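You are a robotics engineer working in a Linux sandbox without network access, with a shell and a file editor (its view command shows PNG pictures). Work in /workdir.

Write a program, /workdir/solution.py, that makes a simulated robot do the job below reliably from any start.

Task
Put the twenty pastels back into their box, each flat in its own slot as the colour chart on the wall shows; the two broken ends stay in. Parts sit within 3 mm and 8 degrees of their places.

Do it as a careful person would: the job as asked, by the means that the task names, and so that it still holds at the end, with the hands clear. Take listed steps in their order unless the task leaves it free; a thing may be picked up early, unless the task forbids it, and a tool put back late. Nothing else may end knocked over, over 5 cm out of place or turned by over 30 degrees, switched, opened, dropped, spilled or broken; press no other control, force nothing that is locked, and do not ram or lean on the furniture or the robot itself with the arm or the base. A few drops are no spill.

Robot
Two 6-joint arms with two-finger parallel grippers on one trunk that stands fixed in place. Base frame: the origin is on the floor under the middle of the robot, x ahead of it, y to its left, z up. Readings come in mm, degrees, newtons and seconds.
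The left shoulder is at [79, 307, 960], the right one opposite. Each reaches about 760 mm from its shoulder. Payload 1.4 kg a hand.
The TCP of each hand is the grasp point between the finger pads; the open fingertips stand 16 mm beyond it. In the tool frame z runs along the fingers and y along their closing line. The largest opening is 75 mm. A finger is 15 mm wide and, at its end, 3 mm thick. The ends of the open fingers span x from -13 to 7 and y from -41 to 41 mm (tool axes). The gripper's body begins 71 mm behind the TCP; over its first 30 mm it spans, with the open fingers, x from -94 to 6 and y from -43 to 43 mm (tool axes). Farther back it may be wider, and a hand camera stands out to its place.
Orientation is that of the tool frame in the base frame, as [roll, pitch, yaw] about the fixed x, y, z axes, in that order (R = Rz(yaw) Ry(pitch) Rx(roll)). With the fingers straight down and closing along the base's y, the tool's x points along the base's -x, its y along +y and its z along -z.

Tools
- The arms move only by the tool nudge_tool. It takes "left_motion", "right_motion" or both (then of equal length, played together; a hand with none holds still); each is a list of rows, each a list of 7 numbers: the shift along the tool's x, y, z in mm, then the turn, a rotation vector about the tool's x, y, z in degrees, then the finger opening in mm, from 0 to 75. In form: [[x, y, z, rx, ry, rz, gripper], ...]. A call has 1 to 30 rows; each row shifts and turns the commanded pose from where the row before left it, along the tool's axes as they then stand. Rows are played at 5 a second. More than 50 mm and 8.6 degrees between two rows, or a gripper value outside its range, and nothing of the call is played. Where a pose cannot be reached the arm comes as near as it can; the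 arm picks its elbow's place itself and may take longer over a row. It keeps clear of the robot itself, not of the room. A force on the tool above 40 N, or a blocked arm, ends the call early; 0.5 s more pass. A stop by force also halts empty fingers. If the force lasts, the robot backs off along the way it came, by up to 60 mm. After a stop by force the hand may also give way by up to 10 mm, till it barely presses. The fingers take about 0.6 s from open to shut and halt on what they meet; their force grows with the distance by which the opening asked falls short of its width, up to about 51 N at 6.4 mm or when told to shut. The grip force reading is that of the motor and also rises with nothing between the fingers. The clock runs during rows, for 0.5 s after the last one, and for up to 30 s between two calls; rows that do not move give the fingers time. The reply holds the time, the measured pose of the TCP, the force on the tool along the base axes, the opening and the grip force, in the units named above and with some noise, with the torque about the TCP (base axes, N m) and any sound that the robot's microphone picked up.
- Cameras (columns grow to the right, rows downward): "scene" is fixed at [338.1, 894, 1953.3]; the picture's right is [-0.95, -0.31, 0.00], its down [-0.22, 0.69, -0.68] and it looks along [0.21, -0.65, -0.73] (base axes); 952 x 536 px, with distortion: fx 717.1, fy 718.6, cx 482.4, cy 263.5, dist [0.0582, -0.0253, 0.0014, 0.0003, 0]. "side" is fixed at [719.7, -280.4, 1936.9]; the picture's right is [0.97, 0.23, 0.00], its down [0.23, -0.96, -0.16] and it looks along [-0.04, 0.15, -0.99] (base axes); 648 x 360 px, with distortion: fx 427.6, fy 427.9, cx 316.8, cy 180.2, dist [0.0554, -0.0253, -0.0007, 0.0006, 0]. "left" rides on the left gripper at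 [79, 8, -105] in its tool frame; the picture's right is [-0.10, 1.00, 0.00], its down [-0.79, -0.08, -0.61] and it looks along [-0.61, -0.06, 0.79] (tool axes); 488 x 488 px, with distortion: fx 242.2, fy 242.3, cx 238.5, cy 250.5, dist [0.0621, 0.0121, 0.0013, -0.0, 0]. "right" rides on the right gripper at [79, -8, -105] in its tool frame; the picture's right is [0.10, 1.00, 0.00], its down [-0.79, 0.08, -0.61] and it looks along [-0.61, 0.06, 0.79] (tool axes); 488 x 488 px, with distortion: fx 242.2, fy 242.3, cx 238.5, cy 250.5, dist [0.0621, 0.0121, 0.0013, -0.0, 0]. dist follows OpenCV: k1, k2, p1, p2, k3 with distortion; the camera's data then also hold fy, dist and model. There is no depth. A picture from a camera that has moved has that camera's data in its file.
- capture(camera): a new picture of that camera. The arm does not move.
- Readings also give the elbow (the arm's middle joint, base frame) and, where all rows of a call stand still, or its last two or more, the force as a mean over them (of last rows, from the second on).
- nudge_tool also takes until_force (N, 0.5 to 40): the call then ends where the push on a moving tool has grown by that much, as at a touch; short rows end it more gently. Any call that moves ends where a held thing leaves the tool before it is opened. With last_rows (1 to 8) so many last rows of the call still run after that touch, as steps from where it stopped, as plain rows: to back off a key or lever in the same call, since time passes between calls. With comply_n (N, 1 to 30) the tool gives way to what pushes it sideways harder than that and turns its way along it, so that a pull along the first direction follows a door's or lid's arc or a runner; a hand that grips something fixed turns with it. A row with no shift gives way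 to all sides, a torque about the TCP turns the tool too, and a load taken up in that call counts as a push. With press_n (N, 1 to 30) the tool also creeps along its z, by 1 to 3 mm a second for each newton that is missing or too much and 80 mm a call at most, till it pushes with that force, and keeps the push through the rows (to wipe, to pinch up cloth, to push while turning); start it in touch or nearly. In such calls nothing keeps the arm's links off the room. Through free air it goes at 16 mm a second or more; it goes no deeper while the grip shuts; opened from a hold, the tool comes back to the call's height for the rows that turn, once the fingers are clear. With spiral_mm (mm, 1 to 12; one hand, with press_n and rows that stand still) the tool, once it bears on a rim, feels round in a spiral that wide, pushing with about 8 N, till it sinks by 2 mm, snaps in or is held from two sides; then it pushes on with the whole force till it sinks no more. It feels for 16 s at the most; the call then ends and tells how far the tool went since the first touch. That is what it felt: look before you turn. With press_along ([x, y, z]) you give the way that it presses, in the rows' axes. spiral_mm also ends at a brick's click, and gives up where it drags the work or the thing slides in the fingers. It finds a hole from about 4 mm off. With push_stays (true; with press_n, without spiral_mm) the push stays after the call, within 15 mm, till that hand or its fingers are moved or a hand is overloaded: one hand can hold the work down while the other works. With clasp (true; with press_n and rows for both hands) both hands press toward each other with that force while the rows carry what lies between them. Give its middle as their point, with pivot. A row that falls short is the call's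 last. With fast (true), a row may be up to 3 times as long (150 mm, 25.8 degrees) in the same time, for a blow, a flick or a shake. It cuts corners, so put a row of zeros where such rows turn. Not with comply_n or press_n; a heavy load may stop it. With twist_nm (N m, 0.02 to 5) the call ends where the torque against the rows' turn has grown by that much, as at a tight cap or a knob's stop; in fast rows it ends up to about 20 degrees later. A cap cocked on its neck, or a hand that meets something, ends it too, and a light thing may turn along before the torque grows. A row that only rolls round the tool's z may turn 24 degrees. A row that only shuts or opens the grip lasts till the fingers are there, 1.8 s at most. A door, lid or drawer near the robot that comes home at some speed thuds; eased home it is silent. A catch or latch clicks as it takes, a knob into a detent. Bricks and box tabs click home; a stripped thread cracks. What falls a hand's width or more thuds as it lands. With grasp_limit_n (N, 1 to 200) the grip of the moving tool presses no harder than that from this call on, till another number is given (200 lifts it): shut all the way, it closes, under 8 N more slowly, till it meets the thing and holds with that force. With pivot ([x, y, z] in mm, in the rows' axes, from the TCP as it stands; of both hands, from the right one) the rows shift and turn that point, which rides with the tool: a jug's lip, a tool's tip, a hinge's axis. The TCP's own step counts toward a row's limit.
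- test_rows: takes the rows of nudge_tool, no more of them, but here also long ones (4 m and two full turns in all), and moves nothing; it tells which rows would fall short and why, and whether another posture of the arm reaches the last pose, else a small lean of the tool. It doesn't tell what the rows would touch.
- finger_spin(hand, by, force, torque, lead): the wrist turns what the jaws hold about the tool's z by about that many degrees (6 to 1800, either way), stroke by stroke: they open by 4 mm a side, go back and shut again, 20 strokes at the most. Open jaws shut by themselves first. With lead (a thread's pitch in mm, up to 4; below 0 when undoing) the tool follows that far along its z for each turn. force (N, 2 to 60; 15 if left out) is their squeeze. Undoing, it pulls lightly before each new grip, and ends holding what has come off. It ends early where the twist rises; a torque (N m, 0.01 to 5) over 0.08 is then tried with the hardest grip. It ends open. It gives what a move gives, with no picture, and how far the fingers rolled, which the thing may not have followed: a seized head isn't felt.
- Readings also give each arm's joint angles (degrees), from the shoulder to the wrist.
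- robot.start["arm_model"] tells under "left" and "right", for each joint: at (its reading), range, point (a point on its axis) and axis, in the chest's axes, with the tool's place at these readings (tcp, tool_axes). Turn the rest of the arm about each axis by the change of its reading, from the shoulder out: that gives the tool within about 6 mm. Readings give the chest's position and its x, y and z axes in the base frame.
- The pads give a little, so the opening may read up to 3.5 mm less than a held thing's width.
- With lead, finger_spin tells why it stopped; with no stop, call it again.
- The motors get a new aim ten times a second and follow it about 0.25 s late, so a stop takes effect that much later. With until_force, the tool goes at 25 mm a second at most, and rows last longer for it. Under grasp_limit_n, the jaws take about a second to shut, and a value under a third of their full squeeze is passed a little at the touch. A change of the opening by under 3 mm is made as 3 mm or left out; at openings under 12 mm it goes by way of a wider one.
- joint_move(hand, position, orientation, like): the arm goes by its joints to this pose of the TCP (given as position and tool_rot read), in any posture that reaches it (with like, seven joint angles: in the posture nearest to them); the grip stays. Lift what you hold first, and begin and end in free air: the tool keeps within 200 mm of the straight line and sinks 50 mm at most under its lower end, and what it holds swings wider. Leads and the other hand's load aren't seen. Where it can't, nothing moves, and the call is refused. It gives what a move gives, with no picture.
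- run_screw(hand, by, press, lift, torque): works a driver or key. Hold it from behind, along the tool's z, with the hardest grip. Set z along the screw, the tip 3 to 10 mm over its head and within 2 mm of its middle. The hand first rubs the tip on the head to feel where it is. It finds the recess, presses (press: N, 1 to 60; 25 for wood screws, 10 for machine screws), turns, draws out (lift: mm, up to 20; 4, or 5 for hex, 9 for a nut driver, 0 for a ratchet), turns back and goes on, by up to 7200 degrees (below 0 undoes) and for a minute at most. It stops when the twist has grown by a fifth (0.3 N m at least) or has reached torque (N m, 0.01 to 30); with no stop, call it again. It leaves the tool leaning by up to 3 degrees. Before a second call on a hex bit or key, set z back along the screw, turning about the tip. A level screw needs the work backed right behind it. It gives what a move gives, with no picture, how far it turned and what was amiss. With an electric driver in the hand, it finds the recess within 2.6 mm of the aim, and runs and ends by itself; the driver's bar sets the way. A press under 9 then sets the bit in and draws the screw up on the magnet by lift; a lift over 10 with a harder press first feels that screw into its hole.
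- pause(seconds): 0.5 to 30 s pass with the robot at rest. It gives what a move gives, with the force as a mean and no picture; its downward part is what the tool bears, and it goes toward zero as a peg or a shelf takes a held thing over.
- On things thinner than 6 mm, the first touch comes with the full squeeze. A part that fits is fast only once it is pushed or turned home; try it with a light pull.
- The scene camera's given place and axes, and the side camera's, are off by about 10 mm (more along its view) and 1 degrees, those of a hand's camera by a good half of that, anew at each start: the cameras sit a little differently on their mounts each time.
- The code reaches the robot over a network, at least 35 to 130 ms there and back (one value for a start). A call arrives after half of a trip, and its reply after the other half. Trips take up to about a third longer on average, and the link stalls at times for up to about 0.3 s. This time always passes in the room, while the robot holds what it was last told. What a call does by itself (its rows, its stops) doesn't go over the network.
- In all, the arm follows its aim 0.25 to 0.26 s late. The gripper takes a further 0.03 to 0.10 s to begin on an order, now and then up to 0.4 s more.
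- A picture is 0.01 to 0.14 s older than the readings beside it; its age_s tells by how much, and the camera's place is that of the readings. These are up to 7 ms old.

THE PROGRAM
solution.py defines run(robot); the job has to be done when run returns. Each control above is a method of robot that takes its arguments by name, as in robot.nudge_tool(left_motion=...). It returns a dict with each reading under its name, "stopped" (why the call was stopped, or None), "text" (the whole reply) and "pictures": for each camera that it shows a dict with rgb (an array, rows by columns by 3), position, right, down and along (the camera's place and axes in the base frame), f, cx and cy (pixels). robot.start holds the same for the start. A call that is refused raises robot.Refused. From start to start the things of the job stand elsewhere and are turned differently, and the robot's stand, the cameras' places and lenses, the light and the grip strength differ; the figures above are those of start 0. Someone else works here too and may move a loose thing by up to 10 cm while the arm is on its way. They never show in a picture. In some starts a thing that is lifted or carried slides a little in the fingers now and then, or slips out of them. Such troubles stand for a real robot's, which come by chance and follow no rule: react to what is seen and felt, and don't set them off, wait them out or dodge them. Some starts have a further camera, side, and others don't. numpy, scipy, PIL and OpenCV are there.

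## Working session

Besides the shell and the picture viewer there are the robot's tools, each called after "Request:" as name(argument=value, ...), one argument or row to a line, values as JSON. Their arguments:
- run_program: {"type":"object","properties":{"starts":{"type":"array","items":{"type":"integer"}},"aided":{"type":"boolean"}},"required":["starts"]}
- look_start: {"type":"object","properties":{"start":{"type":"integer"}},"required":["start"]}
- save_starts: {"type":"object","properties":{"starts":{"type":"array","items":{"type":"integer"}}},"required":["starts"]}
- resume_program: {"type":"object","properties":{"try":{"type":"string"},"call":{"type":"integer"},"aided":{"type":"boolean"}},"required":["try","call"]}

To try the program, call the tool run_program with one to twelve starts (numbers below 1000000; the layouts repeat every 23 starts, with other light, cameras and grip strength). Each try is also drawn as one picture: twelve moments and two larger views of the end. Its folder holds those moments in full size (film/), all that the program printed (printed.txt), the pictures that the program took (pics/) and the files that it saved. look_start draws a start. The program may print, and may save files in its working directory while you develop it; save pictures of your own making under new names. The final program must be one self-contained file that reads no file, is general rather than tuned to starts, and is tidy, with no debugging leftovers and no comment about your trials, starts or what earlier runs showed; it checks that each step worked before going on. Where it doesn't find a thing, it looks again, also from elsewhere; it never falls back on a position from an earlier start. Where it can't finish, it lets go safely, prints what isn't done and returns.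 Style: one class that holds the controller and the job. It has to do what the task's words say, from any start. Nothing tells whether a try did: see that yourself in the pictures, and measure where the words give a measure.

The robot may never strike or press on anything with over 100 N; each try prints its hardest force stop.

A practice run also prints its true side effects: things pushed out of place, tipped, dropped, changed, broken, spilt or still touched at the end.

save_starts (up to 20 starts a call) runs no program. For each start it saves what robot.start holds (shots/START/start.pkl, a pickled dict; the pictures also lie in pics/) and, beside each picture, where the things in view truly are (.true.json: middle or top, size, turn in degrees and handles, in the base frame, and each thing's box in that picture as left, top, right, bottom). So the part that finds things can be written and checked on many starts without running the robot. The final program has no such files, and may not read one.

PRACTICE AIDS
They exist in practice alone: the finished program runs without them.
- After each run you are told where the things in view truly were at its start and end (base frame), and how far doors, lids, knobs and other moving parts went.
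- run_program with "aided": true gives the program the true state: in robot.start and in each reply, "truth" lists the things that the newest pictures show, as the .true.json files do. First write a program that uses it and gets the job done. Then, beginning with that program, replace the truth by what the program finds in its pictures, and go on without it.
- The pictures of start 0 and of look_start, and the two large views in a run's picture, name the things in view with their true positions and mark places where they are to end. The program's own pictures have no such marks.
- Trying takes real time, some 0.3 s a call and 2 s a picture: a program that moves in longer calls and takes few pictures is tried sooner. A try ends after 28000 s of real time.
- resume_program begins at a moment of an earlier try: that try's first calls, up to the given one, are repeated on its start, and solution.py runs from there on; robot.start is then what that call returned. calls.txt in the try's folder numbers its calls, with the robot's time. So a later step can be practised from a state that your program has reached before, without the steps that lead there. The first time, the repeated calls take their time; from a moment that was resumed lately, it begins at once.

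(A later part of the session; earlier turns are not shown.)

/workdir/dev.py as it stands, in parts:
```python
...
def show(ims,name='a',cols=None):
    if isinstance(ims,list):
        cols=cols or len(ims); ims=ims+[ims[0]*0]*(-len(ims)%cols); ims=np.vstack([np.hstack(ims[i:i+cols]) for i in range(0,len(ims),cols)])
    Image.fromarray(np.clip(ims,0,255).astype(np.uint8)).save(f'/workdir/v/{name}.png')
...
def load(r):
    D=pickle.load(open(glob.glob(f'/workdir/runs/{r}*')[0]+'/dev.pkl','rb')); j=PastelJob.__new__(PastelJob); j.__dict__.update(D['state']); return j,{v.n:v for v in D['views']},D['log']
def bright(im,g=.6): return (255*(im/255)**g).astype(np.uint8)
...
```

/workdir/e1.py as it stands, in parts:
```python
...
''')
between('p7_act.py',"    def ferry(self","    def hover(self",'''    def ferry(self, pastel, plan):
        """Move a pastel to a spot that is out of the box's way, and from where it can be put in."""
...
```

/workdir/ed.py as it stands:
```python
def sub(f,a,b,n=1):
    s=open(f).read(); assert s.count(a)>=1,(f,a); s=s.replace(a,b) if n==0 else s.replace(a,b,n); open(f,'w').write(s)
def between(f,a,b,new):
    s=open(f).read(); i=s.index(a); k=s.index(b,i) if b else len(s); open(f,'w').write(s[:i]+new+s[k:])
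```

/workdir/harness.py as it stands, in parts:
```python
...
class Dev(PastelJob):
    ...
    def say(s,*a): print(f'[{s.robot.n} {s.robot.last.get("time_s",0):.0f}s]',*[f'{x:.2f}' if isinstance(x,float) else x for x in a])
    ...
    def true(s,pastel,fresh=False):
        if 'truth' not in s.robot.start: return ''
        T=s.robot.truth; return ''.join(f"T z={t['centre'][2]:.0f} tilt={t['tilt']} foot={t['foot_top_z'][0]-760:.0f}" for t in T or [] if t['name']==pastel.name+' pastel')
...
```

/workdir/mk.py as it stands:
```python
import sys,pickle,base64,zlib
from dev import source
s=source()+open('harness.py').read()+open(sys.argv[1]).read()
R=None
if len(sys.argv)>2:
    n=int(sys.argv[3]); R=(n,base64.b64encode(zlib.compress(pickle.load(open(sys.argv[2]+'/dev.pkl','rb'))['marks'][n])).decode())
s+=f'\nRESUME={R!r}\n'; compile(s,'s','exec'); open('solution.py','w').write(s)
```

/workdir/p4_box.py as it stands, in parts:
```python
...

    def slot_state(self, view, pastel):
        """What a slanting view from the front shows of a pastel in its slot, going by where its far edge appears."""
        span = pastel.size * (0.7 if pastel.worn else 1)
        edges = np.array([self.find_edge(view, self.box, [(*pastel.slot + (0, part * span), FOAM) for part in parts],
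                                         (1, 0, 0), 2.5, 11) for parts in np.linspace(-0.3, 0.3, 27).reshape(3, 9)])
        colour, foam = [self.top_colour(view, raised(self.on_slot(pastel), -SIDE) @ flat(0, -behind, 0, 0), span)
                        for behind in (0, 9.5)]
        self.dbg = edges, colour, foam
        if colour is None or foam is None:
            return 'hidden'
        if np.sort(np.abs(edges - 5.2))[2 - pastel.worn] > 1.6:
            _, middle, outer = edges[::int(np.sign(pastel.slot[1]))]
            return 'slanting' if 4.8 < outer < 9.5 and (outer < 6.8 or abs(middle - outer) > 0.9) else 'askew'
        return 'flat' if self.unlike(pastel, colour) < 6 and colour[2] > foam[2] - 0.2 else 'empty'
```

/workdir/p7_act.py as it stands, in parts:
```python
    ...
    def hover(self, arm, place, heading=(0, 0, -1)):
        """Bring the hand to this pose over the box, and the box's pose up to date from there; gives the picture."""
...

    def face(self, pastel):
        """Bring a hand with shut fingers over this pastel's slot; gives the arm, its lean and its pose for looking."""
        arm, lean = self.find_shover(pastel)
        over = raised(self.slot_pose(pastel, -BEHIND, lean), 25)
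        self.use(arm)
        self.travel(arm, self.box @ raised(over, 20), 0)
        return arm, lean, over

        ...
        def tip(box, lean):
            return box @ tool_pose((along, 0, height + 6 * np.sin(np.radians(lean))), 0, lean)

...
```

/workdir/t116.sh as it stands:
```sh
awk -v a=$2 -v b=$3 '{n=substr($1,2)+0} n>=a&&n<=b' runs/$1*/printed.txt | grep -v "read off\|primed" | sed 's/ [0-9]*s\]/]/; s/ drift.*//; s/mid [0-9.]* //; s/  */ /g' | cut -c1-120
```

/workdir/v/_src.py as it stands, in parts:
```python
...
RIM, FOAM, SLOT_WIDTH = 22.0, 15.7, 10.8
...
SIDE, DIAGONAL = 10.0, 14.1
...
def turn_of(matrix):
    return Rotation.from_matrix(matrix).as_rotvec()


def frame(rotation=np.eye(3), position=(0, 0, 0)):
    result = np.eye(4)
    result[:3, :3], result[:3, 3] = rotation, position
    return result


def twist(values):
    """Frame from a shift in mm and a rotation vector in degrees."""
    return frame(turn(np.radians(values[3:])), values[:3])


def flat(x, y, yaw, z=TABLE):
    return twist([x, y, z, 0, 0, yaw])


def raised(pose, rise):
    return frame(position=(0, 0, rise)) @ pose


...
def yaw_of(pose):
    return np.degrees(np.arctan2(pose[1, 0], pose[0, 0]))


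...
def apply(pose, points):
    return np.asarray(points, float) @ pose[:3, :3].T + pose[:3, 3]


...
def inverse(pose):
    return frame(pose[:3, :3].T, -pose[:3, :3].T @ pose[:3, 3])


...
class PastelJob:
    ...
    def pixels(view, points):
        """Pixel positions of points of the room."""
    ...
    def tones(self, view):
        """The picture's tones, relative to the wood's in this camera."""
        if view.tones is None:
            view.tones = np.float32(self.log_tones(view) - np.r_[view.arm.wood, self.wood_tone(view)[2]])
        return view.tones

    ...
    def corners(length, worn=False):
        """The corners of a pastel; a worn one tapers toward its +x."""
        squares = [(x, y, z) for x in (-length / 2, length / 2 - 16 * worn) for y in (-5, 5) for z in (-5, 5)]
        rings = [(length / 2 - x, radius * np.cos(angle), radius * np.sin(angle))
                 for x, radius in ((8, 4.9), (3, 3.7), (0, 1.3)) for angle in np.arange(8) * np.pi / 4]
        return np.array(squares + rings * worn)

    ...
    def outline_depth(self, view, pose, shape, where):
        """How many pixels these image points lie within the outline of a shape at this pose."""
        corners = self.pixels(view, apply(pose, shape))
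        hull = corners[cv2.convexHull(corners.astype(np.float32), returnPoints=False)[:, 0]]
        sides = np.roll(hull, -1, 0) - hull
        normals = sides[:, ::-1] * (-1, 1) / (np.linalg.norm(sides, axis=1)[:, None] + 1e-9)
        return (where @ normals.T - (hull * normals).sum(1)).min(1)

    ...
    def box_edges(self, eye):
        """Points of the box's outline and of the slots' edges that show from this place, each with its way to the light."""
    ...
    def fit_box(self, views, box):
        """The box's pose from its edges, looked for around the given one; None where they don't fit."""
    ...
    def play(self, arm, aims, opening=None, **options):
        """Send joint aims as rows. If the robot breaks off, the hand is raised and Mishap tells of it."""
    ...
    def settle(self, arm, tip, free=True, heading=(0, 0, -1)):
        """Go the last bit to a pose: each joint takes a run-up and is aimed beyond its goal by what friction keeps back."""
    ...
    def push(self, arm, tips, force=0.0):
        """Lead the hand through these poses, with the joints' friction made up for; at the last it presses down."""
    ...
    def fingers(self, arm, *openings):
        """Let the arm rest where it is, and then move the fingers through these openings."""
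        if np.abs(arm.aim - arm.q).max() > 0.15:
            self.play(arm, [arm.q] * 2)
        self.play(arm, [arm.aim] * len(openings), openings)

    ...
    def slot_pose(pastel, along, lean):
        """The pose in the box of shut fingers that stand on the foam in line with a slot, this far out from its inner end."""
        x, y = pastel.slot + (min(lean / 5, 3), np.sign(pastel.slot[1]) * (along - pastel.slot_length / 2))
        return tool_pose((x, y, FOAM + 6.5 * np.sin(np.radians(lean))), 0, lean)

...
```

View /workdir/v/a.png

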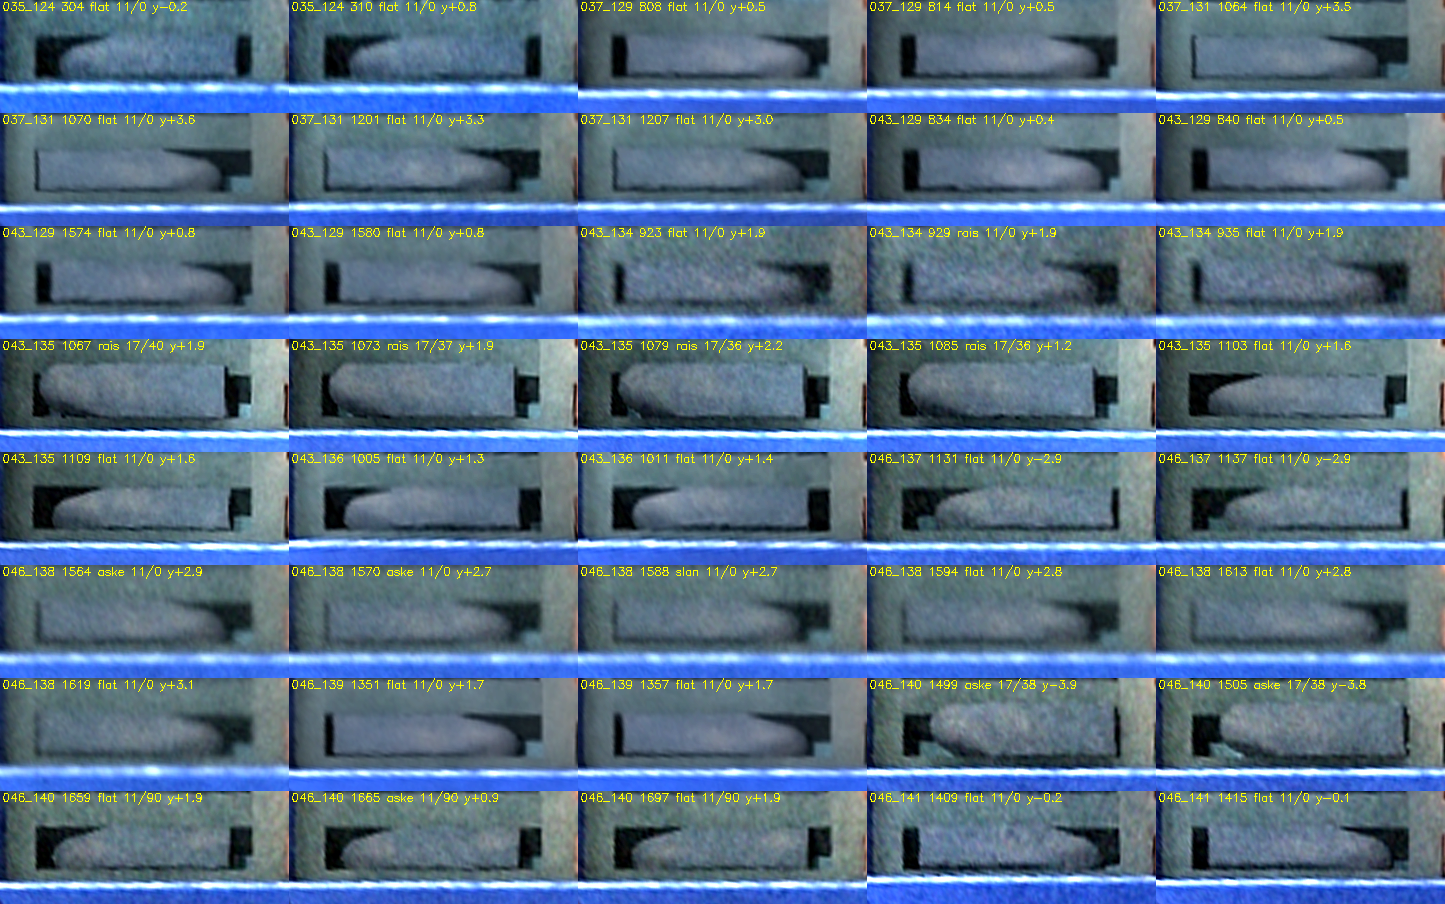

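```bash
cd /workdir; ls v/*.png | head -40; python3 - <<'E'
import json
t=json.load(open(sorted(__import__('glob').glob('shots/*/pics/*scene.true.json'))[0])) if __import__('glob').glob('shots/*/pics/*scene.true.json') else None
print(str(t)[:900])
E
```

```text
v/a.png
v/b.png
v/m0.png
v/m1.png
v/m2.png
v/m3.png
{'time_s': 0.0, 'things': [{'name': 'black pastel', 'centre': [522.0, 9.0, 765.0], 'size': [46.0, 10.0, 10.0], 'yaw': 21.0, 'tilt': 0, 'foot_top_z': [760.0, 770.0], 'box': [504, 332, 527, 340]}, {'name': 'dark grey pastel', 'centre': [420.0, 116.0, 765.0], 'size': [53.0, 10.0, 10.0], 'yaw': 177.0, 'tilt': 0, 'foot_top_z': [760.0, 770.0], 'box': [537, 384, 566, 397]}, {'name': 'umber pastel', 'centre': [564.0, 161.0, 765.0], 'size': [53.0, 10.0, 10.0], 'yaw': 155.0, 'tilt': 0, 'foot_top_z': [760.0, 770.0], 'box': [461, 380, 486, 402]}, {'name': 'navy blue pastel', 'centre': [545.0, 62.0, 765.0], 'size': [54.0, 10.0, 10.0], 'yaw': -149.0, 'tilt': 0, 'foot_top_z': [760.0, 770.0], 'box': [484, 349, 511, 360]}, {'name': 'royal blue pastel', 'centre': [451.0, -322.0, 765.0], 'size': [53.0, 10.0, 10.0], 'yaw': 9.0, 'tilt': 0, 'foot_top_z': [760.0, 770.0], 'box': [571, 233, 594, 240]}, {'name': 
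```

View /workdir/start0/pics/000_scene.png

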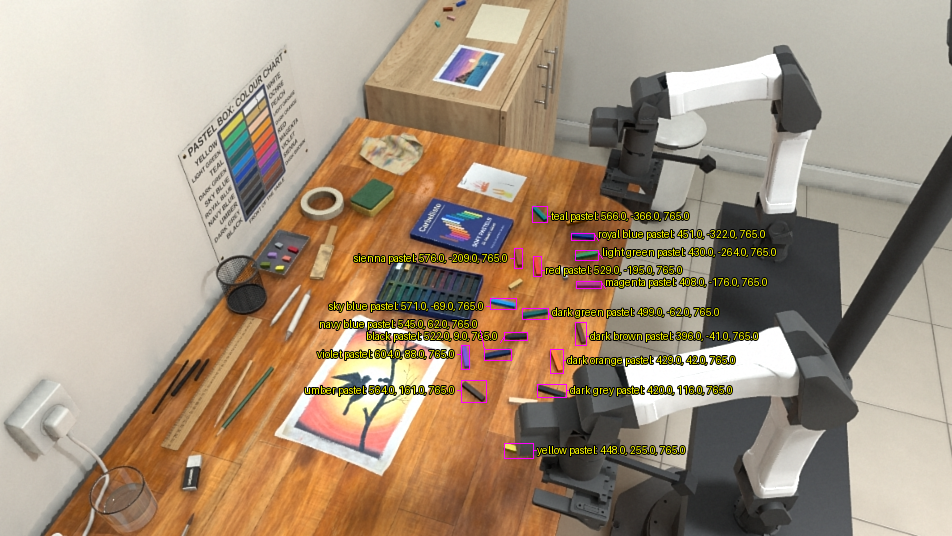

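```bash
cd /workdir; cat > t137.py <<'E'
from dev import *
j,_,_=load('046_start137'); B=pickle.load(open('v/black.pkl','rb')); p=j.pastels[9]
def lie(j,view,pastel,x0=-1.5):
    points=np.array([(*pastel.slot+(x,y),FOAM) for x in np.arange(x0,4.6,0.75) for y in np.arange(-0.48,0.481,0.01)*pastel.slot_length])
    where=j.pixels(view,apply(j.box,points)); light=map_coordinates(j.tones(view)[...,2],where.T[::-1],order=1)
    res={}
    for (rise,roll),yaw,off in product(((0,0),(6,45),(10,0)),(90,-90),np.arange(-5,5.1,0.5)):
        pose=j.box@flat(*pastel.slot+(0,off),yaw,FOAM-SIDE/2+rise)@twist([0,0,0,roll,0,0])
        inside=np.tanh(j.outline_depth(view,pose,j.corners(pastel.size,True),where)/1.5)
        c=np.corrcoef(inside,light)[0,1] if inside.std()>0.05 else 0
        res[rise]=max(res.get(rise,(-1,)),(c,off,yaw))
    return res
for d,n,s,v,box,t,T in B:
    j.box=box; v.tones=None
    o=[(apply(inverse(flat(*T[q.name+' pastel']['centre'][:2],yaw_of(box))),t['centre'])[1]+q.slot[1]-p.slot[1]) for q in j.pastels if q is not p and q.name+' pastel' in T and T[q.name+' pastel']['centre'][2]==771 and q.slot[0]<-20]
    r=lie(j,v,p)
    print(d[:3],d[-3:],n,f"{t['centre'][2]-760:.0f}/{t['tilt']:.0f} y{np.median(o):+.1f}",' '.join('%.2f %+.1f%s'%(c,o,'<>'[y>0]) for c,o,y in r.values()))
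E
python3 t137.py
```

```text
035 124 304 11/0 y-0.2 0.91 +1.0> 0.81 -1.0> 0.81 -0.5>
035 124 310 11/0 y+0.8 0.92 +1.0> 0.83 -1.5> 0.81 -0.5>
037 129 808 11/0 y+0.5 0.87 +0.0< 0.80 +1.0> 0.77 -2.0<
037 129 814 11/0 y+0.5 0.87 +0.0< 0.77 +1.0> 0.74 -2.0<
037 131 1064 11/0 y+3.5 0.95 +3.5< 0.89 +5.0< 0.85 +5.0>
037 131 1070 11/0 y+3.6 0.94 +3.5< 0.88 +5.0< 0.84 +5.0>
037 131 1201 11/0 y+3.3 0.93 +3.5< 0.90 +5.0< 0.87 +5.0<
037 131 1207 11/0 y+3.0 0.93 +3.5< 0.91 +5.0< 0.87 +5.0<
043 129 834 11/0 y+0.4 0.89 -0.5< 0.79 +0.0> 0.77 -3.0<
043 129 840 11/0 y+0.5 0.87 -1.0< 0.79 +0.0> 0.78 -3.0<
043 129 1574 11/0 y+0.8 0.89 +0.0< 0.76 +0.5> 0.76 -3.0<
043 129 1580 11/0 y+0.8 0.88 +0.0< 0.76 +0.5> 0.77 -3.0<
043 134 923 11/0 y+1.9 0.92 +1.5< 0.83 +5.0< 0.83 +5.0>
043 134 929 11/0 y+1.9 0.91 +1.5< 0.87 +5.0< 0.87 +5.0>
043 134 935 11/0 y+1.9 0.89 +1.5< 0.86 +4.5< 0.87 +4.5>
043 135 1067 17/40 y+1.9 0.70 +4.0> 0.85 +3.0> 0.89 +3.0>
043 135 1073 17/37 y+1.9 0.68 +4.0> 0.85 +2.5> 0.89 +2.5>
043 135 1079 17/36 y+2.2 0.70 +3.5> 0.85 +2.0> 0.88 +2.5>
043 135 1085 17/36 y+1.2 0.69 +3.5> 0.87 +2.0> 0.89 +2.5>
043 135 1103 11/0 y+1.6 0.91 +2.0> 0.76 -3.0> 0.71 -5.0<
043 135 1109 11/0 y+1.6 0.91 +2.5> 0.77 -2.5> 0.71 -5.0<
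043 136 1005 11/0 y+1.3 0.89 +3.0> 0.82 +0.5> 0.82 +1.0>
043 136 1011 11/0 y+1.4 0.89 +3.0> 0.82 +0.5> 0.81 +1.0>
046 137 1131 11/0 y-2.9 0.91 -1.5> 0.90 -5.0> 0.83 -5.0>
046 137 1137 11/0 y-2.9 0.92 -1.5> 0.89 -5.0> 0.81 -3.5>
046 138 1564 11/0 y+2.9 0.90 +3.0< 0.92 +5.0< 0.89 +5.0>
046 138 1570 11/0 y+2.7 0.91 +3.0< 0.92 +5.0< 0.88 +5.0>
046 138 1588 11/0 y+2.7 0.88 +3.0< 0.92 +5.0< 0.89 +5.0>
046 138 1594 11/0 y+2.8 0.89 +3.0< 0.92 +5.0< 0.88 +5.0>
046 138 1613 11/0 y+2.8 0.89 +3.0< 0.92 +5.0< 0.89 +5.0>
046 138 1619 11/0 y+3.1 0.89 +3.0< 0.92 +5.0< 0.89 +5.0>
046 139 1351 11/0 y+1.7 0.93 +1.5< 0.75 +5.0< 0.75 +5.0>
046 139 1357 11/0 y+1.7 0.93 +1.5< 0.75 +5.0< 0.76 +5.0>
046 140 1499 17/38 y-3.9 0.73 -4.5< 0.95 -3.0> 0.94 -3.0>
046 140 1505 17/38 y-3.8 0.74 -4.5< 0.96 -3.0> 0.92 -3.0>
046 140 1659 11/90 y+1.9 0.93 +2.5> 0.76 -0.5> 0.74 -3.5<
046 140 1665 11/90 y+0.9 0.93 +2.5> 0.76 +0.0> 0.74 -3.0<
046 140 1697 11/90 y+1.9 0.94 +2.5> 0.72 +0.5> 0.71 +1.0>
046 141 1409 11/0 y-0.2 0.90 -0.5< 0.77 +0.5> 0.77 -2.5<
046 141 1415 11/0 y-0.1 0.92 -0.5< 0.79 +1.0> 0.79 +2.0>
```

```bash
cd /workdir; cat > e2.py <<'E'
from ed import *
sub('p4_box.py','''    def slot_state(self, view, pastel):
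''','''    def worn_offset(self, view, pastel):
        """How far along its slot the worn pastel lies from the middle, going by the dark gaps; None if it isn't flat."""
        points = [(*pastel.slot + (x, y), FOAM) for x in np.arange(-1.5, 4.6, 0.75) for y in np.linspace(-0.48, 0.48, 97) * pastel.slot_length]
        where = self.pixels(view, apply(self.box, points))
        light, options = map_coordinates(self.tones(view)[..., 2], where.T[::-1], order=1), []
        for way, offset in product((1, -1), np.arange(-5, 5.1, 0.25)):
            pose = self.box @ flat(*pastel.slot + (0, offset + 0.75 * way), 90 * way, FOAM - SIDE / 2)
            inside = np.tanh(self.outline_depth(view, pose, self.corners(pastel.size, True), where) / 1.5)
            options.append((np.corrcoef(inside, light)[0, 1], offset))
        likeness, offset = max(options)
        self.say('worn', likeness, offset)
        return offset if likeness > 0.81 else None

    def slot_state(self, view, pastel):
''')
sub('p7_act.py','''    def face(self, pastel):
''','''    def coax(self, arm, pastel, lean, way, force):
        """Slide a pastel along its slot: one fingertip presses on it and one on the foam while the opening changes."""
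        place = self.box @ frame(position=(3.5, 0, 0)) @ self.slot_pose(pastel, 11.5, lean)
        self.fingers(arm, 28 - way / 2)
        self.push(arm, [raised(place, 23)])
        self.settle(arm, raised(place, -5), False)
        self.push(arm, [raised(arm.tip, -3), raised(arm.tip, -6)], force)
        self.say('coax', apply(inverse(self.box), arm.tip[:3, 3]) - (*pastel.slot, FOAM), np.degrees(turn_of(inverse(place)[:3, :3] @ arm.tip[:3, :3])), arm.width)
        self.play(arm, [arm.aim] * 2, 28 + way / 2)
        self.say('coaxed', apply(inverse(self.box), arm.tip[:3, 3]) - (*pastel.slot, FOAM), arm.width, arm.grip)
        self.rise(arm, FOAM + 30)

    def face(self, pastel):
''')
E
python3 e2.py
cat > x22.py <<'E'

def experiment(j):
    p=j.pastels[9]; arm,lean,over=j.face(p); j.say(arm.hand,lean)
    for force in (0,0,3,3,6,6,3,3,None):
        off=j.worn_offset(j.hover(arm,over),p)
        if force is None or off is None: break
        j.coax(arm,p,lean,-4*np.sign(off+.01),force)
        j.push(arm,[j.box@raised(over,18)])
E
python3 -c "
import pickle
for s in(137,138): print(list(pickle.load(open(f'runs/046_start{s}/dev.pkl','rb'))['marks'])[-4:])"
```

```text
[1075, 1137, 1203, 1223]
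[1584, 1594, 1609, 1624]
```

```bash
cd /workdir; python3 mk.py x22.py runs/046_start138 1594
```

```text
(no output)
```

Request:
resume_program(
  try="046_start138",
  call=1594,
  aided=true,
)

```text
start 138: the program ran to its end; ended at 2613 s after 84 calls; force stops 0; side effects: pastel box was pushed out of place; picture: runs/047_start138/film.png
truly, at the start (base frame, mm): black pastel middle [522.0, 9.0, 765.0], turned 21.0 degrees; dark grey pastel middle [420.0, 116.0, 765.0], turned 177.0 degrees; umber pastel middle [564.0, 161.0, 765.0], turned 155.0 degrees; navy blue pastel middle [545.0, 62.0, 765.0], turned -149.0 degrees; royal blue pastel middle [451.0, -322.0, 765.0], turned 9.0 degrees; sky blue pastel middle [571.0, -69.0, 765.0], turned -178.0 degrees; dark green pastel middle [499.0, -62.0, 765.0], turned -151.0 degrees; teal pastel middle [566.0, -366.0, 765.0], turned 138.0 degrees; light green pastel middle [430.0, -264.0, 765.0], turned -147.0 degrees; yellow pastel middle [448.0, 255.0, 765.0], turned 1.0 degrees; dark brown pastel middle [396.0, -41.0, 765.0], turned 116.0 degrees; sienna pastel middle [576.0, -209.0, 765.0], turned 114.0 degrees; violet pastel middle [604.0, 88.0, 765.0], turned 115.0 degrees; magenta pastel middle [408.0, -176.0, 765.0], turned -162.0 degrees; red pastel middle [529.0, -195.0, 765.0], turned 112.0 degrees; dark orange pastel middle [429.0, 42.0, 765.0], turned 121.0 degrees
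truly, at the end (base frame, mm): black pastel middle [333.0, -21.0, 771.0], turned -77.0 degrees; dark grey pastel middle [352.0, -18.0, 771.0], turned 103.0 degrees; umber pastel middle [370.0, -13.0, 771.0], turned 103.0 degrees; navy blue pastel middle [389.0, -9.0, 771.0], turned 103.0 degrees; royal blue pastel middle [409.0, -4.0, 771.0], turned 102.0 degrees; sky blue pastel middle [428.0, 0.0, 771.0], turned 103.0 degrees; dark green pastel middle [447.0, 5.0, 771.0], turned -77.0 degrees; teal pastel middle [465.0, 10.0, 771.0], turned -78.0 degrees; light green pastel middle [484.0, 14.0, 771.0], turned 102.0 degrees; yellow pastel middle [503.0, 19.0, 771.0], turned -77.0 degrees; dark brown pastel middle [344.0, -83.0, 771.0], turned -77.0 degrees; sienna pastel middle [364.0, -79.0, 771.0], turned -77.0 degrees; violet pastel middle [383.0, -74.0, 771.0], turned -77.0 degrees; magenta pastel middle [402.0, -70.0, 771.0], turned 103.0 degrees; red pastel middle [421.0, -65.0, 771.0], turned -77.0 degrees; dark orange pastel middle [440.0, -60.0, 771.0], turned -78.0 degrees
 0.04 0.61] 30.20
[1664 2595s] coaxed [2.09 -14.29 -1.23] 26.30 0.60
[1668 2600s] box [-0.25 -0.57] 0.22 0.36 0.95 drift [-15.27 -15.03] 9.22
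[1668 2600s] worn 0.90 2.75
[1673 2607s] coax [2.07 -14.98 -0.41] [-0.19 -0.23 0.71] 30.20
[1674 2608s] coaxed [2.05 -14.10 -0.54] 26.30 0.70
[1678 2613s] box [-1.52 -1.60] 0.24 -0.02 0.94 drift [-16.51 -16.85] 9.20
[1678 2613s] worn 0.89 2.75
......................................................................................................................................................
......................................................................................................................................................
......................................................................................................................................................
......................................................................................................................................................
......................................................................................................................................................
......................................................................................................................................................
......................................................................................................................................................
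......................................................................................................................................................
......................................................................................................................................................
......................................................................................................................................................
......................................................................................................................................................
......................................................................................................................................................
......................................................................................................................................................
......................................................................................................................................................
```

```bash
cd /workdir; sh t116.sh 047 0 9999
```

```text
[1596] left 15
[1598] box [-0.03 -0.26] 0.23 -0.13 0.95
[1598] worn 0.90 4.00
[1603] coax [5.75 -13.93 0.80] [-0.49 0.17 0.08] 30.00
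[1604] coaxed [5.66 -13.53 0.69] 26.00 0.10
[1608] box [0.05 -0.44] 0.17 0.45 0.95
[1608] worn 0.88 3.75
[1613] coax [2.47 -14.81 0.79] [-0.35 0.23 0.43] 30.20
[1614] coaxed [2.30 -14.26 0.35] 26.30 0.20
[1618] box [0.22 -0.86] 0.05 0.54 0.94
[1618] worn 0.89 3.75
[1623] coax [5.40 -13.76 0.66] [-0.47 0.24 0.34] 30.20
[1624] coaxed [5.06 -12.72 -0.08] 26.30 0.40
[1628] box [1.04 -0.33] 0.33 0.30 0.94
[1628] worn 0.89 3.75
[1633] coax [5.21 -14.56 -0.04] [-0.49 0.03 0.02] 30.20
[1634] coaxed [4.48 -13.64 -0.96] 26.30 1.80
[1638] box [-0.50 -1.02] 0.17 0.23 0.95
[1638] worn 0.88 3.50
[1643] coax [1.16 -14.80 -2.16] [-0.30 0.14 0.40] 30.20
[1644] coaxed [0.32 -15.20 -2.93] 26.30 0.70
[1648] box [-0.17 0.09] 0.33 0.03 0.95
[1648] worn 0.90 3.25
[1653] coax [1.35 -15.64 -2.32] [-0.16 0.34 0.50] 30.20
[1654] coaxed [0.62 -16.02 -3.21] 26.30 1.00
[1658] box [0.32 -0.24] 0.23 0.20 0.95
[1658] worn 0.88 2.75
[1663] coax [2.43 -15.09 -0.83] [-0.27 0.04 0.61] 30.20
[1664] coaxed [2.09 -14.29 -1.23] 26.30 0.60
[1668] box [-0.25 -0.57] 0.22 0.36 0.95
[1668] worn 0.90 2.75
[1673] coax [2.07 -14.98 -0.41] [-0.19 -0.23 0.71] 30.20
[1674] coaxed [2.05 -14.10 -0.54] 26.30 0.70
[1678] box [-1.52 -1.60] 0.24 -0.02 0.94
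[1678] worn 0.89 2.75
........................................................................................................................
........................................................................................................................
........................................................................................................................
........................................................................................................................
........................................................................................................................
........................................................................................................................
........................................................................................................................
........................................................................................................................
........................................................................................................................
........................................................................................................................
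........................................................................................................................
........................................................................................................................
........................................................................................................................
........................................................................................................................
```

```bash
cd /workdir; cat > x22.py <<'E'

def experiment(j):
    p=j.pastels[9]; arm,lean,over=j.face(p); j.say(arm.hand,lean)
    for force,d in ((3,20),(3,20),(6,20),(6,20),(3,20),(6,20),(6,12),(6,12),(None,0)):
        off=j.worn_offset(j.hover(arm,over),p)
        if force is None or off is None: break
        j.coax(arm,p,lean,-d*np.sign(off+.01),force)
        j.push(arm,[j.box@raised(over,18)])
E
python3 mk.py x22.py runs/046_start138 1594
```

```text
(no output)
```

Request:
resume_program(
  try="046_start138",
  call=1594,
  aided=true,
)

```text
start 138: the program ran to its end; ended at 2612 s after 84 calls; force stops 0; side effects: pastel box was pushed out of place; picture: runs/048_start138/film.png
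truly, at the start (base frame, mm): black pastel middle [522.0, 9.0, 765.0], turned 21.0 degrees; dark grey pastel middle [420.0, 116.0, 765.0], turned 177.0 degrees; umber pastel middle [564.0, 161.0, 765.0], turned 155.0 degrees; navy blue pastel middle [545.0, 62.0, 765.0], turned -149.0 degrees; royal blue pastel middle [451.0, -322.0, 765.0], turned 9.0 degrees; sky blue pastel middle [571.0, -69.0, 765.0], turned -178.0 degrees; dark green pastel middle [499.0, -62.0, 765.0], turned -151.0 degrees; teal pastel middle [566.0, -366.0, 765.0], turned 138.0 degrees; light green pastel middle [430.0, -264.0, 765.0], turned -147.0 degrees; yellow pastel middle [448.0, 255.0, 765.0], turned 1.0 degrees; dark brown pastel middle [396.0, -41.0, 765.0], turned 116.0 degrees; sienna pastel middle [576.0, -209.0, 765.0], turned 114.0 degrees; violet pastel middle [604.0, 88.0, 765.0], turned 115.0 degrees; magenta pastel middle [408.0, -176.0, 765.0], turned -162.0 degrees; red pastel middle [529.0, -195.0, 765.0], turned 112.0 degrees; dark orange pastel middle [429.0, 42.0, 765.0], turned 121.0 degrees
truly, at the end (base frame, mm): black pastel middle [337.0, -33.0, 771.0], turned -74.0 degrees; dark grey pastel middle [356.0, -29.0, 771.0], turned 106.0 degrees; umber pastel middle [374.0, -23.0, 771.0], turned 106.0 degrees; navy blue pastel middle [393.0, -18.0, 771.0], turned 106.0 degrees; royal blue pastel middle [412.0, -12.0, 771.0], turned 106.0 degrees; sky blue pastel middle [431.0, -6.0, 771.0], turned 106.0 degrees; dark green pastel middle [450.0, -1.0, 771.0], turned -74.0 degrees; teal pastel middle [468.0, 5.0, 771.0], turned -75.0 degrees; light green pastel middle [486.0, 10.0, 771.0], turned 105.0 degrees; yellow pastel middle [505.0, 16.0, 771.0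], turned -74.0 degrees; dark brown pastel middle [353.0, -95.0, 771.0], turned -74.0 degrees; sienna pastel middle [372.0, -89.0, 771.0], turned -74.0 degrees; violet pastel middle [391.0, -84.0, 771.0], turned -74.0 degrees; magenta pastel middle [409.0, -78.0, 771.0], turned 106.0 degrees; red pastel middle [428.0, -72.0, 771.0], turned -74.0 degrees; dark orange pastel middle [447.0, -66.0, 771.0], turned -74.0 degrees
8 0.31 0.17] 33.90
[1664 2594s] coaxed [3.95 -11.46 -1.71] 22.10 0.20
[1668 2599s] box [0.09 -1.30] -0.01 0.32 0.97 drift [-10.91 -21.20] 12.03
[1668 2599s] worn 0.93 4.25
[1673 2606s] coax [3.52 -12.56 -0.37] [-0.44 0.01 0.43] 33.90
[1674 2607s] coaxed [3.15 -10.25 -0.59] 22.10 0.30
[1678 2612s] box [0.47 -1.52] 0.16 0.81 0.96 drift [-10.13 -22.59] 12.84
[1678 2612s] worn 0.92 3.50
......................................................................................................................................................
......................................................................................................................................................
......................................................................................................................................................
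......................................................................................................................................................
......................................................................................................................................................
......................................................................................................................................................
......................................................................................................................................................
......................................................................................................................................................
......................................................................................................................................................
......................................................................................................................................................
......................................................................................................................................................
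......................................................................................................................................................
......................................................................................................................................................
......................................................................................................................................................
```

```bash
cd /workdir; sh t116.sh 048 0 9999 | grep -v '^\.\.'
```

```text
[1596] left 15
[1598] box [-0.07 -0.05] 0.27 -0.09 0.93
[1598] worn 0.89 4.00
[1603] coax [5.73 -14.90 0.67] [-0.41 0.10 0.22] 37.80
[1604] coaxed [5.82 -14.12 0.45] 17.90 0.40
[1608] box [0.98 -1.19] 0.00 0.98 0.95
[1608] worn 0.88 0.50
[1613] coax [5.18 -14.84 0.81] [-0.21 0.14 0.22] 38.10
[1614] coaxed [5.16 -13.60 0.47] 18.50 2.20
[1618] box [0.74 -2.50] 0.19 1.10 0.95
[1618] worn 0.88 0.00
[1623] coax [5.86 -14.26 0.01] [-0.45 0.03 -0.02] 38.10
[1624] coaxed [4.32 -12.76 -1.86] 18.50 2.70
[1628] box [0.91 -1.71] 0.04 0.86 0.96
[1628] worn 0.88 -0.50
[1633] coax [5.14 -14.96 0.29] [-0.31 -0.12 -0.03] 17.90
[1634] coaxed [5.83 -22.52 0.72] 38.10 0.00
[1638] box [-0.06 0.83] 0.07 -0.36 0.95
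[1638] worn 0.87 0.00
[1643] coax [3.81 -13.90 -0.75] [-0.39 0.24 0.11] 38.10
[1644] coaxed [2.75 -12.87 -0.98] 18.50 2.80
[1648] box [0.83 -2.01] 0.21 0.84 0.97
[1648] worn 0.89 -0.25
[1653] coax [4.59 -14.46 -0.43] [-0.43 0.36 0.07] 17.90
[1654] coaxed [5.12 -17.78 -1.01] 37.20 0.10
[1658] box [0.46 -2.48] 0.03 1.14 0.97
[1658] worn 0.90 5.00
[1663] coax [5.36 -14.09 -0.41] [-0.18 0.31 0.17] 33.90
[1664] coaxed [3.95 -11.46 -1.71] 22.10 0.20
[1668] box [0.09 -1.30] -0.01 0.32 0.97
[1668] worn 0.93 4.25
[1673] coax [3.52 -12.56 -0.37] [-0.44 0.01 0.43] 33.90
[1674] coaxed [3.15 -10.25 -0.59] 22.10 0.30
[1678] box [0.47 -1.52] 0.16 0.81 0.96
[1678] worn 0.92 3.50
```

```bash
cd /workdir; sh t116.sh 046_start140 222 272 | grep -v "grip\|settle"; cat > t138.py <<'E'
from dev import *
j,V,L=load('046_start140'); ims=[]
for p in j.pastels: p.home=False
for n in (231,244,263):
    v=V[n]; im=bright(v.rgb).copy()
    P,N,O=j.box_edges(apply(inverse(v.box),v.pose[:3,3]))
    for (x,y),o in zip(j.pixels(v,apply(v.box,P)),O): cv2.circle(im,(int(x),int(y)),1,(255,0,0) if o else (0,255,0),-1)
    ims.append(im); j.fit_box([v],v.box); print(n,v.arm.hand,v.q,v.box[:2,3],j.dbg.shares,j.dbg.moved)
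show(ims)
import re
for d in sorted(glob.glob('runs/04[36]_*/printed.txt')):
    t=open(d).read(); G=re.findall(r'primed \d+ (\S+)\n(?:.*settle.*\n)+.*grip (\S+) (\S+) (\S+)',t)
    print(d[5:17],' '.join('%02d:%.0f'%(float(a)%1*100,float(f)) for a,o,w,f in sorted(G,key=lambda g:float(g[0])%1) if float(o)<9 and float(f)>15))
E
python3 t138.py
```

```text
[231] confirm 0.00 None
[231] MISHAP the box is not where it was
[231] box off [243.65 19.35 0.00] -0.28
[244] confirm 0.00 None
[246] pulled left [2.99 2.90 -9.04]
[254] box off [258.66 20.12 0.00] 1.56
[263] confirm 0.96 [-0.38 -0.48 0.40]
[265] pulled right [9.53 4.69 -0.89]
[271] box off [4.40 5.43 0.00] 1.40Traceback (most recent call last):
  File "/workdir/t138.py", line 8, in <module>
    ims.append(im); j.fit_box([v],v.box); print(n,v.arm.hand,v.q,v.box[:2,3],j.dbg.shares,j.dbg.moved)
                                                                             ^^^^^
AttributeError: 'PastelJob' object has no attribute 'dbg'
```

View /workdir/v/a.png

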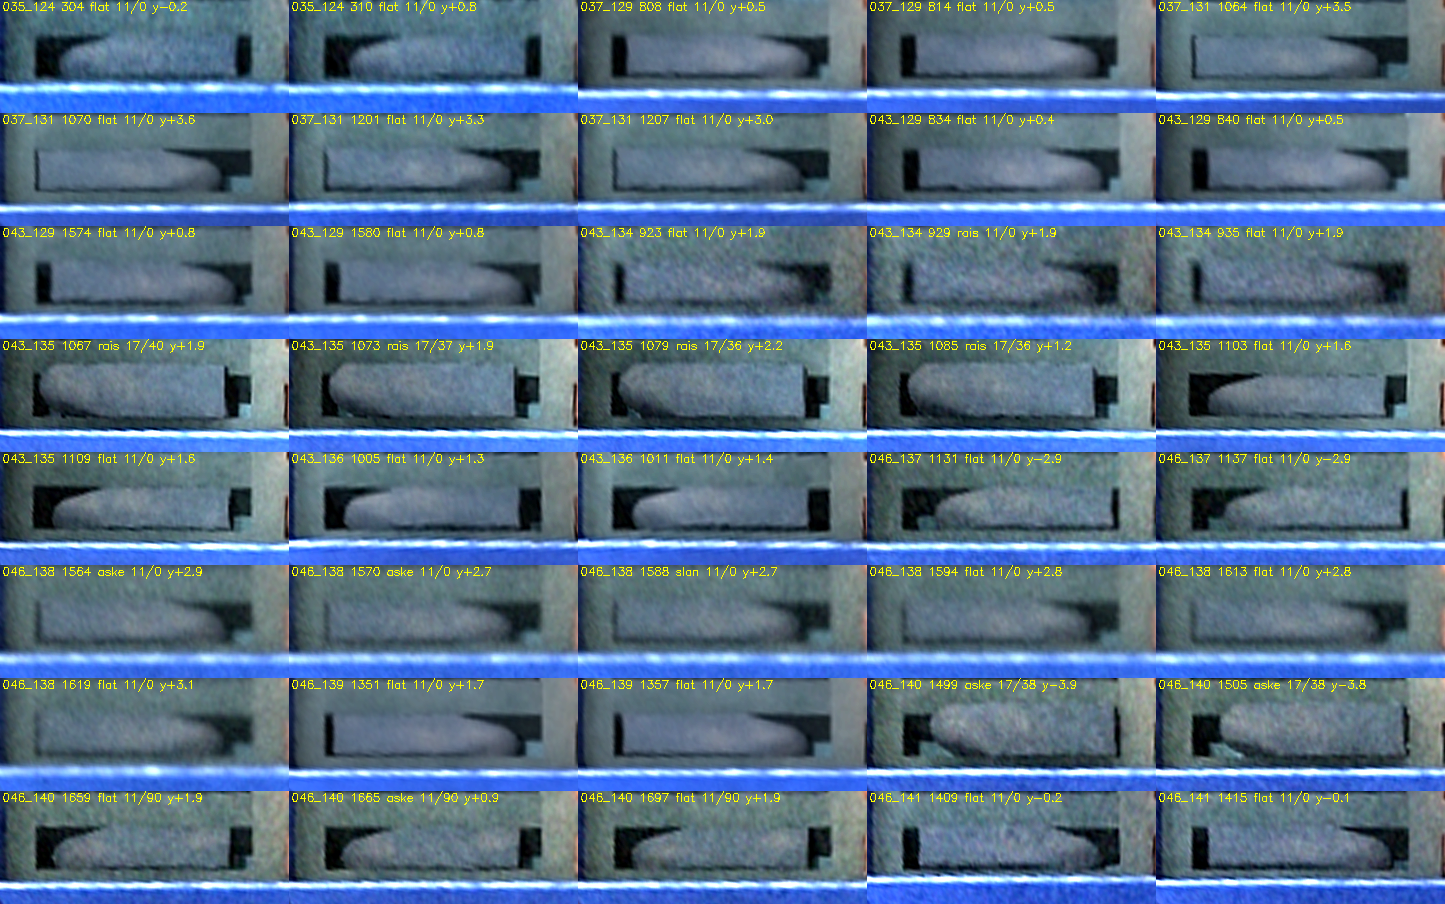

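```bash
cd /workdir; sed -i 's/,j.dbg.shares,j.dbg.moved)/,v.tip[:3,3])/' t138.py; python3 t138.py
```

```text
231 left [ 34.38  74.41  25.23  49.29 109.32  32.73] [677.32  -4.28] [593.08  -6.73 793.76]
244 left [ 34.56  74.66  25.52  50.21 109.57  32.77] [676.49  -3.15] [587.44  -4.69 788.50]
263 right [ 30.78  69.03  34.04  43.40 105.39  22.98] [688.63  -4.48] [608.33 -11.09 824.11]
043_start129 69:32 89:32 89:32 89:16 89:30 89:15 89:31 89:16 89:15 89:32
043_start130 
043_start134 89:33 89:32
043_start135 
043_start136 
046_start137 
046_start138 
046_start139 
046_start140 
046_start141 
```

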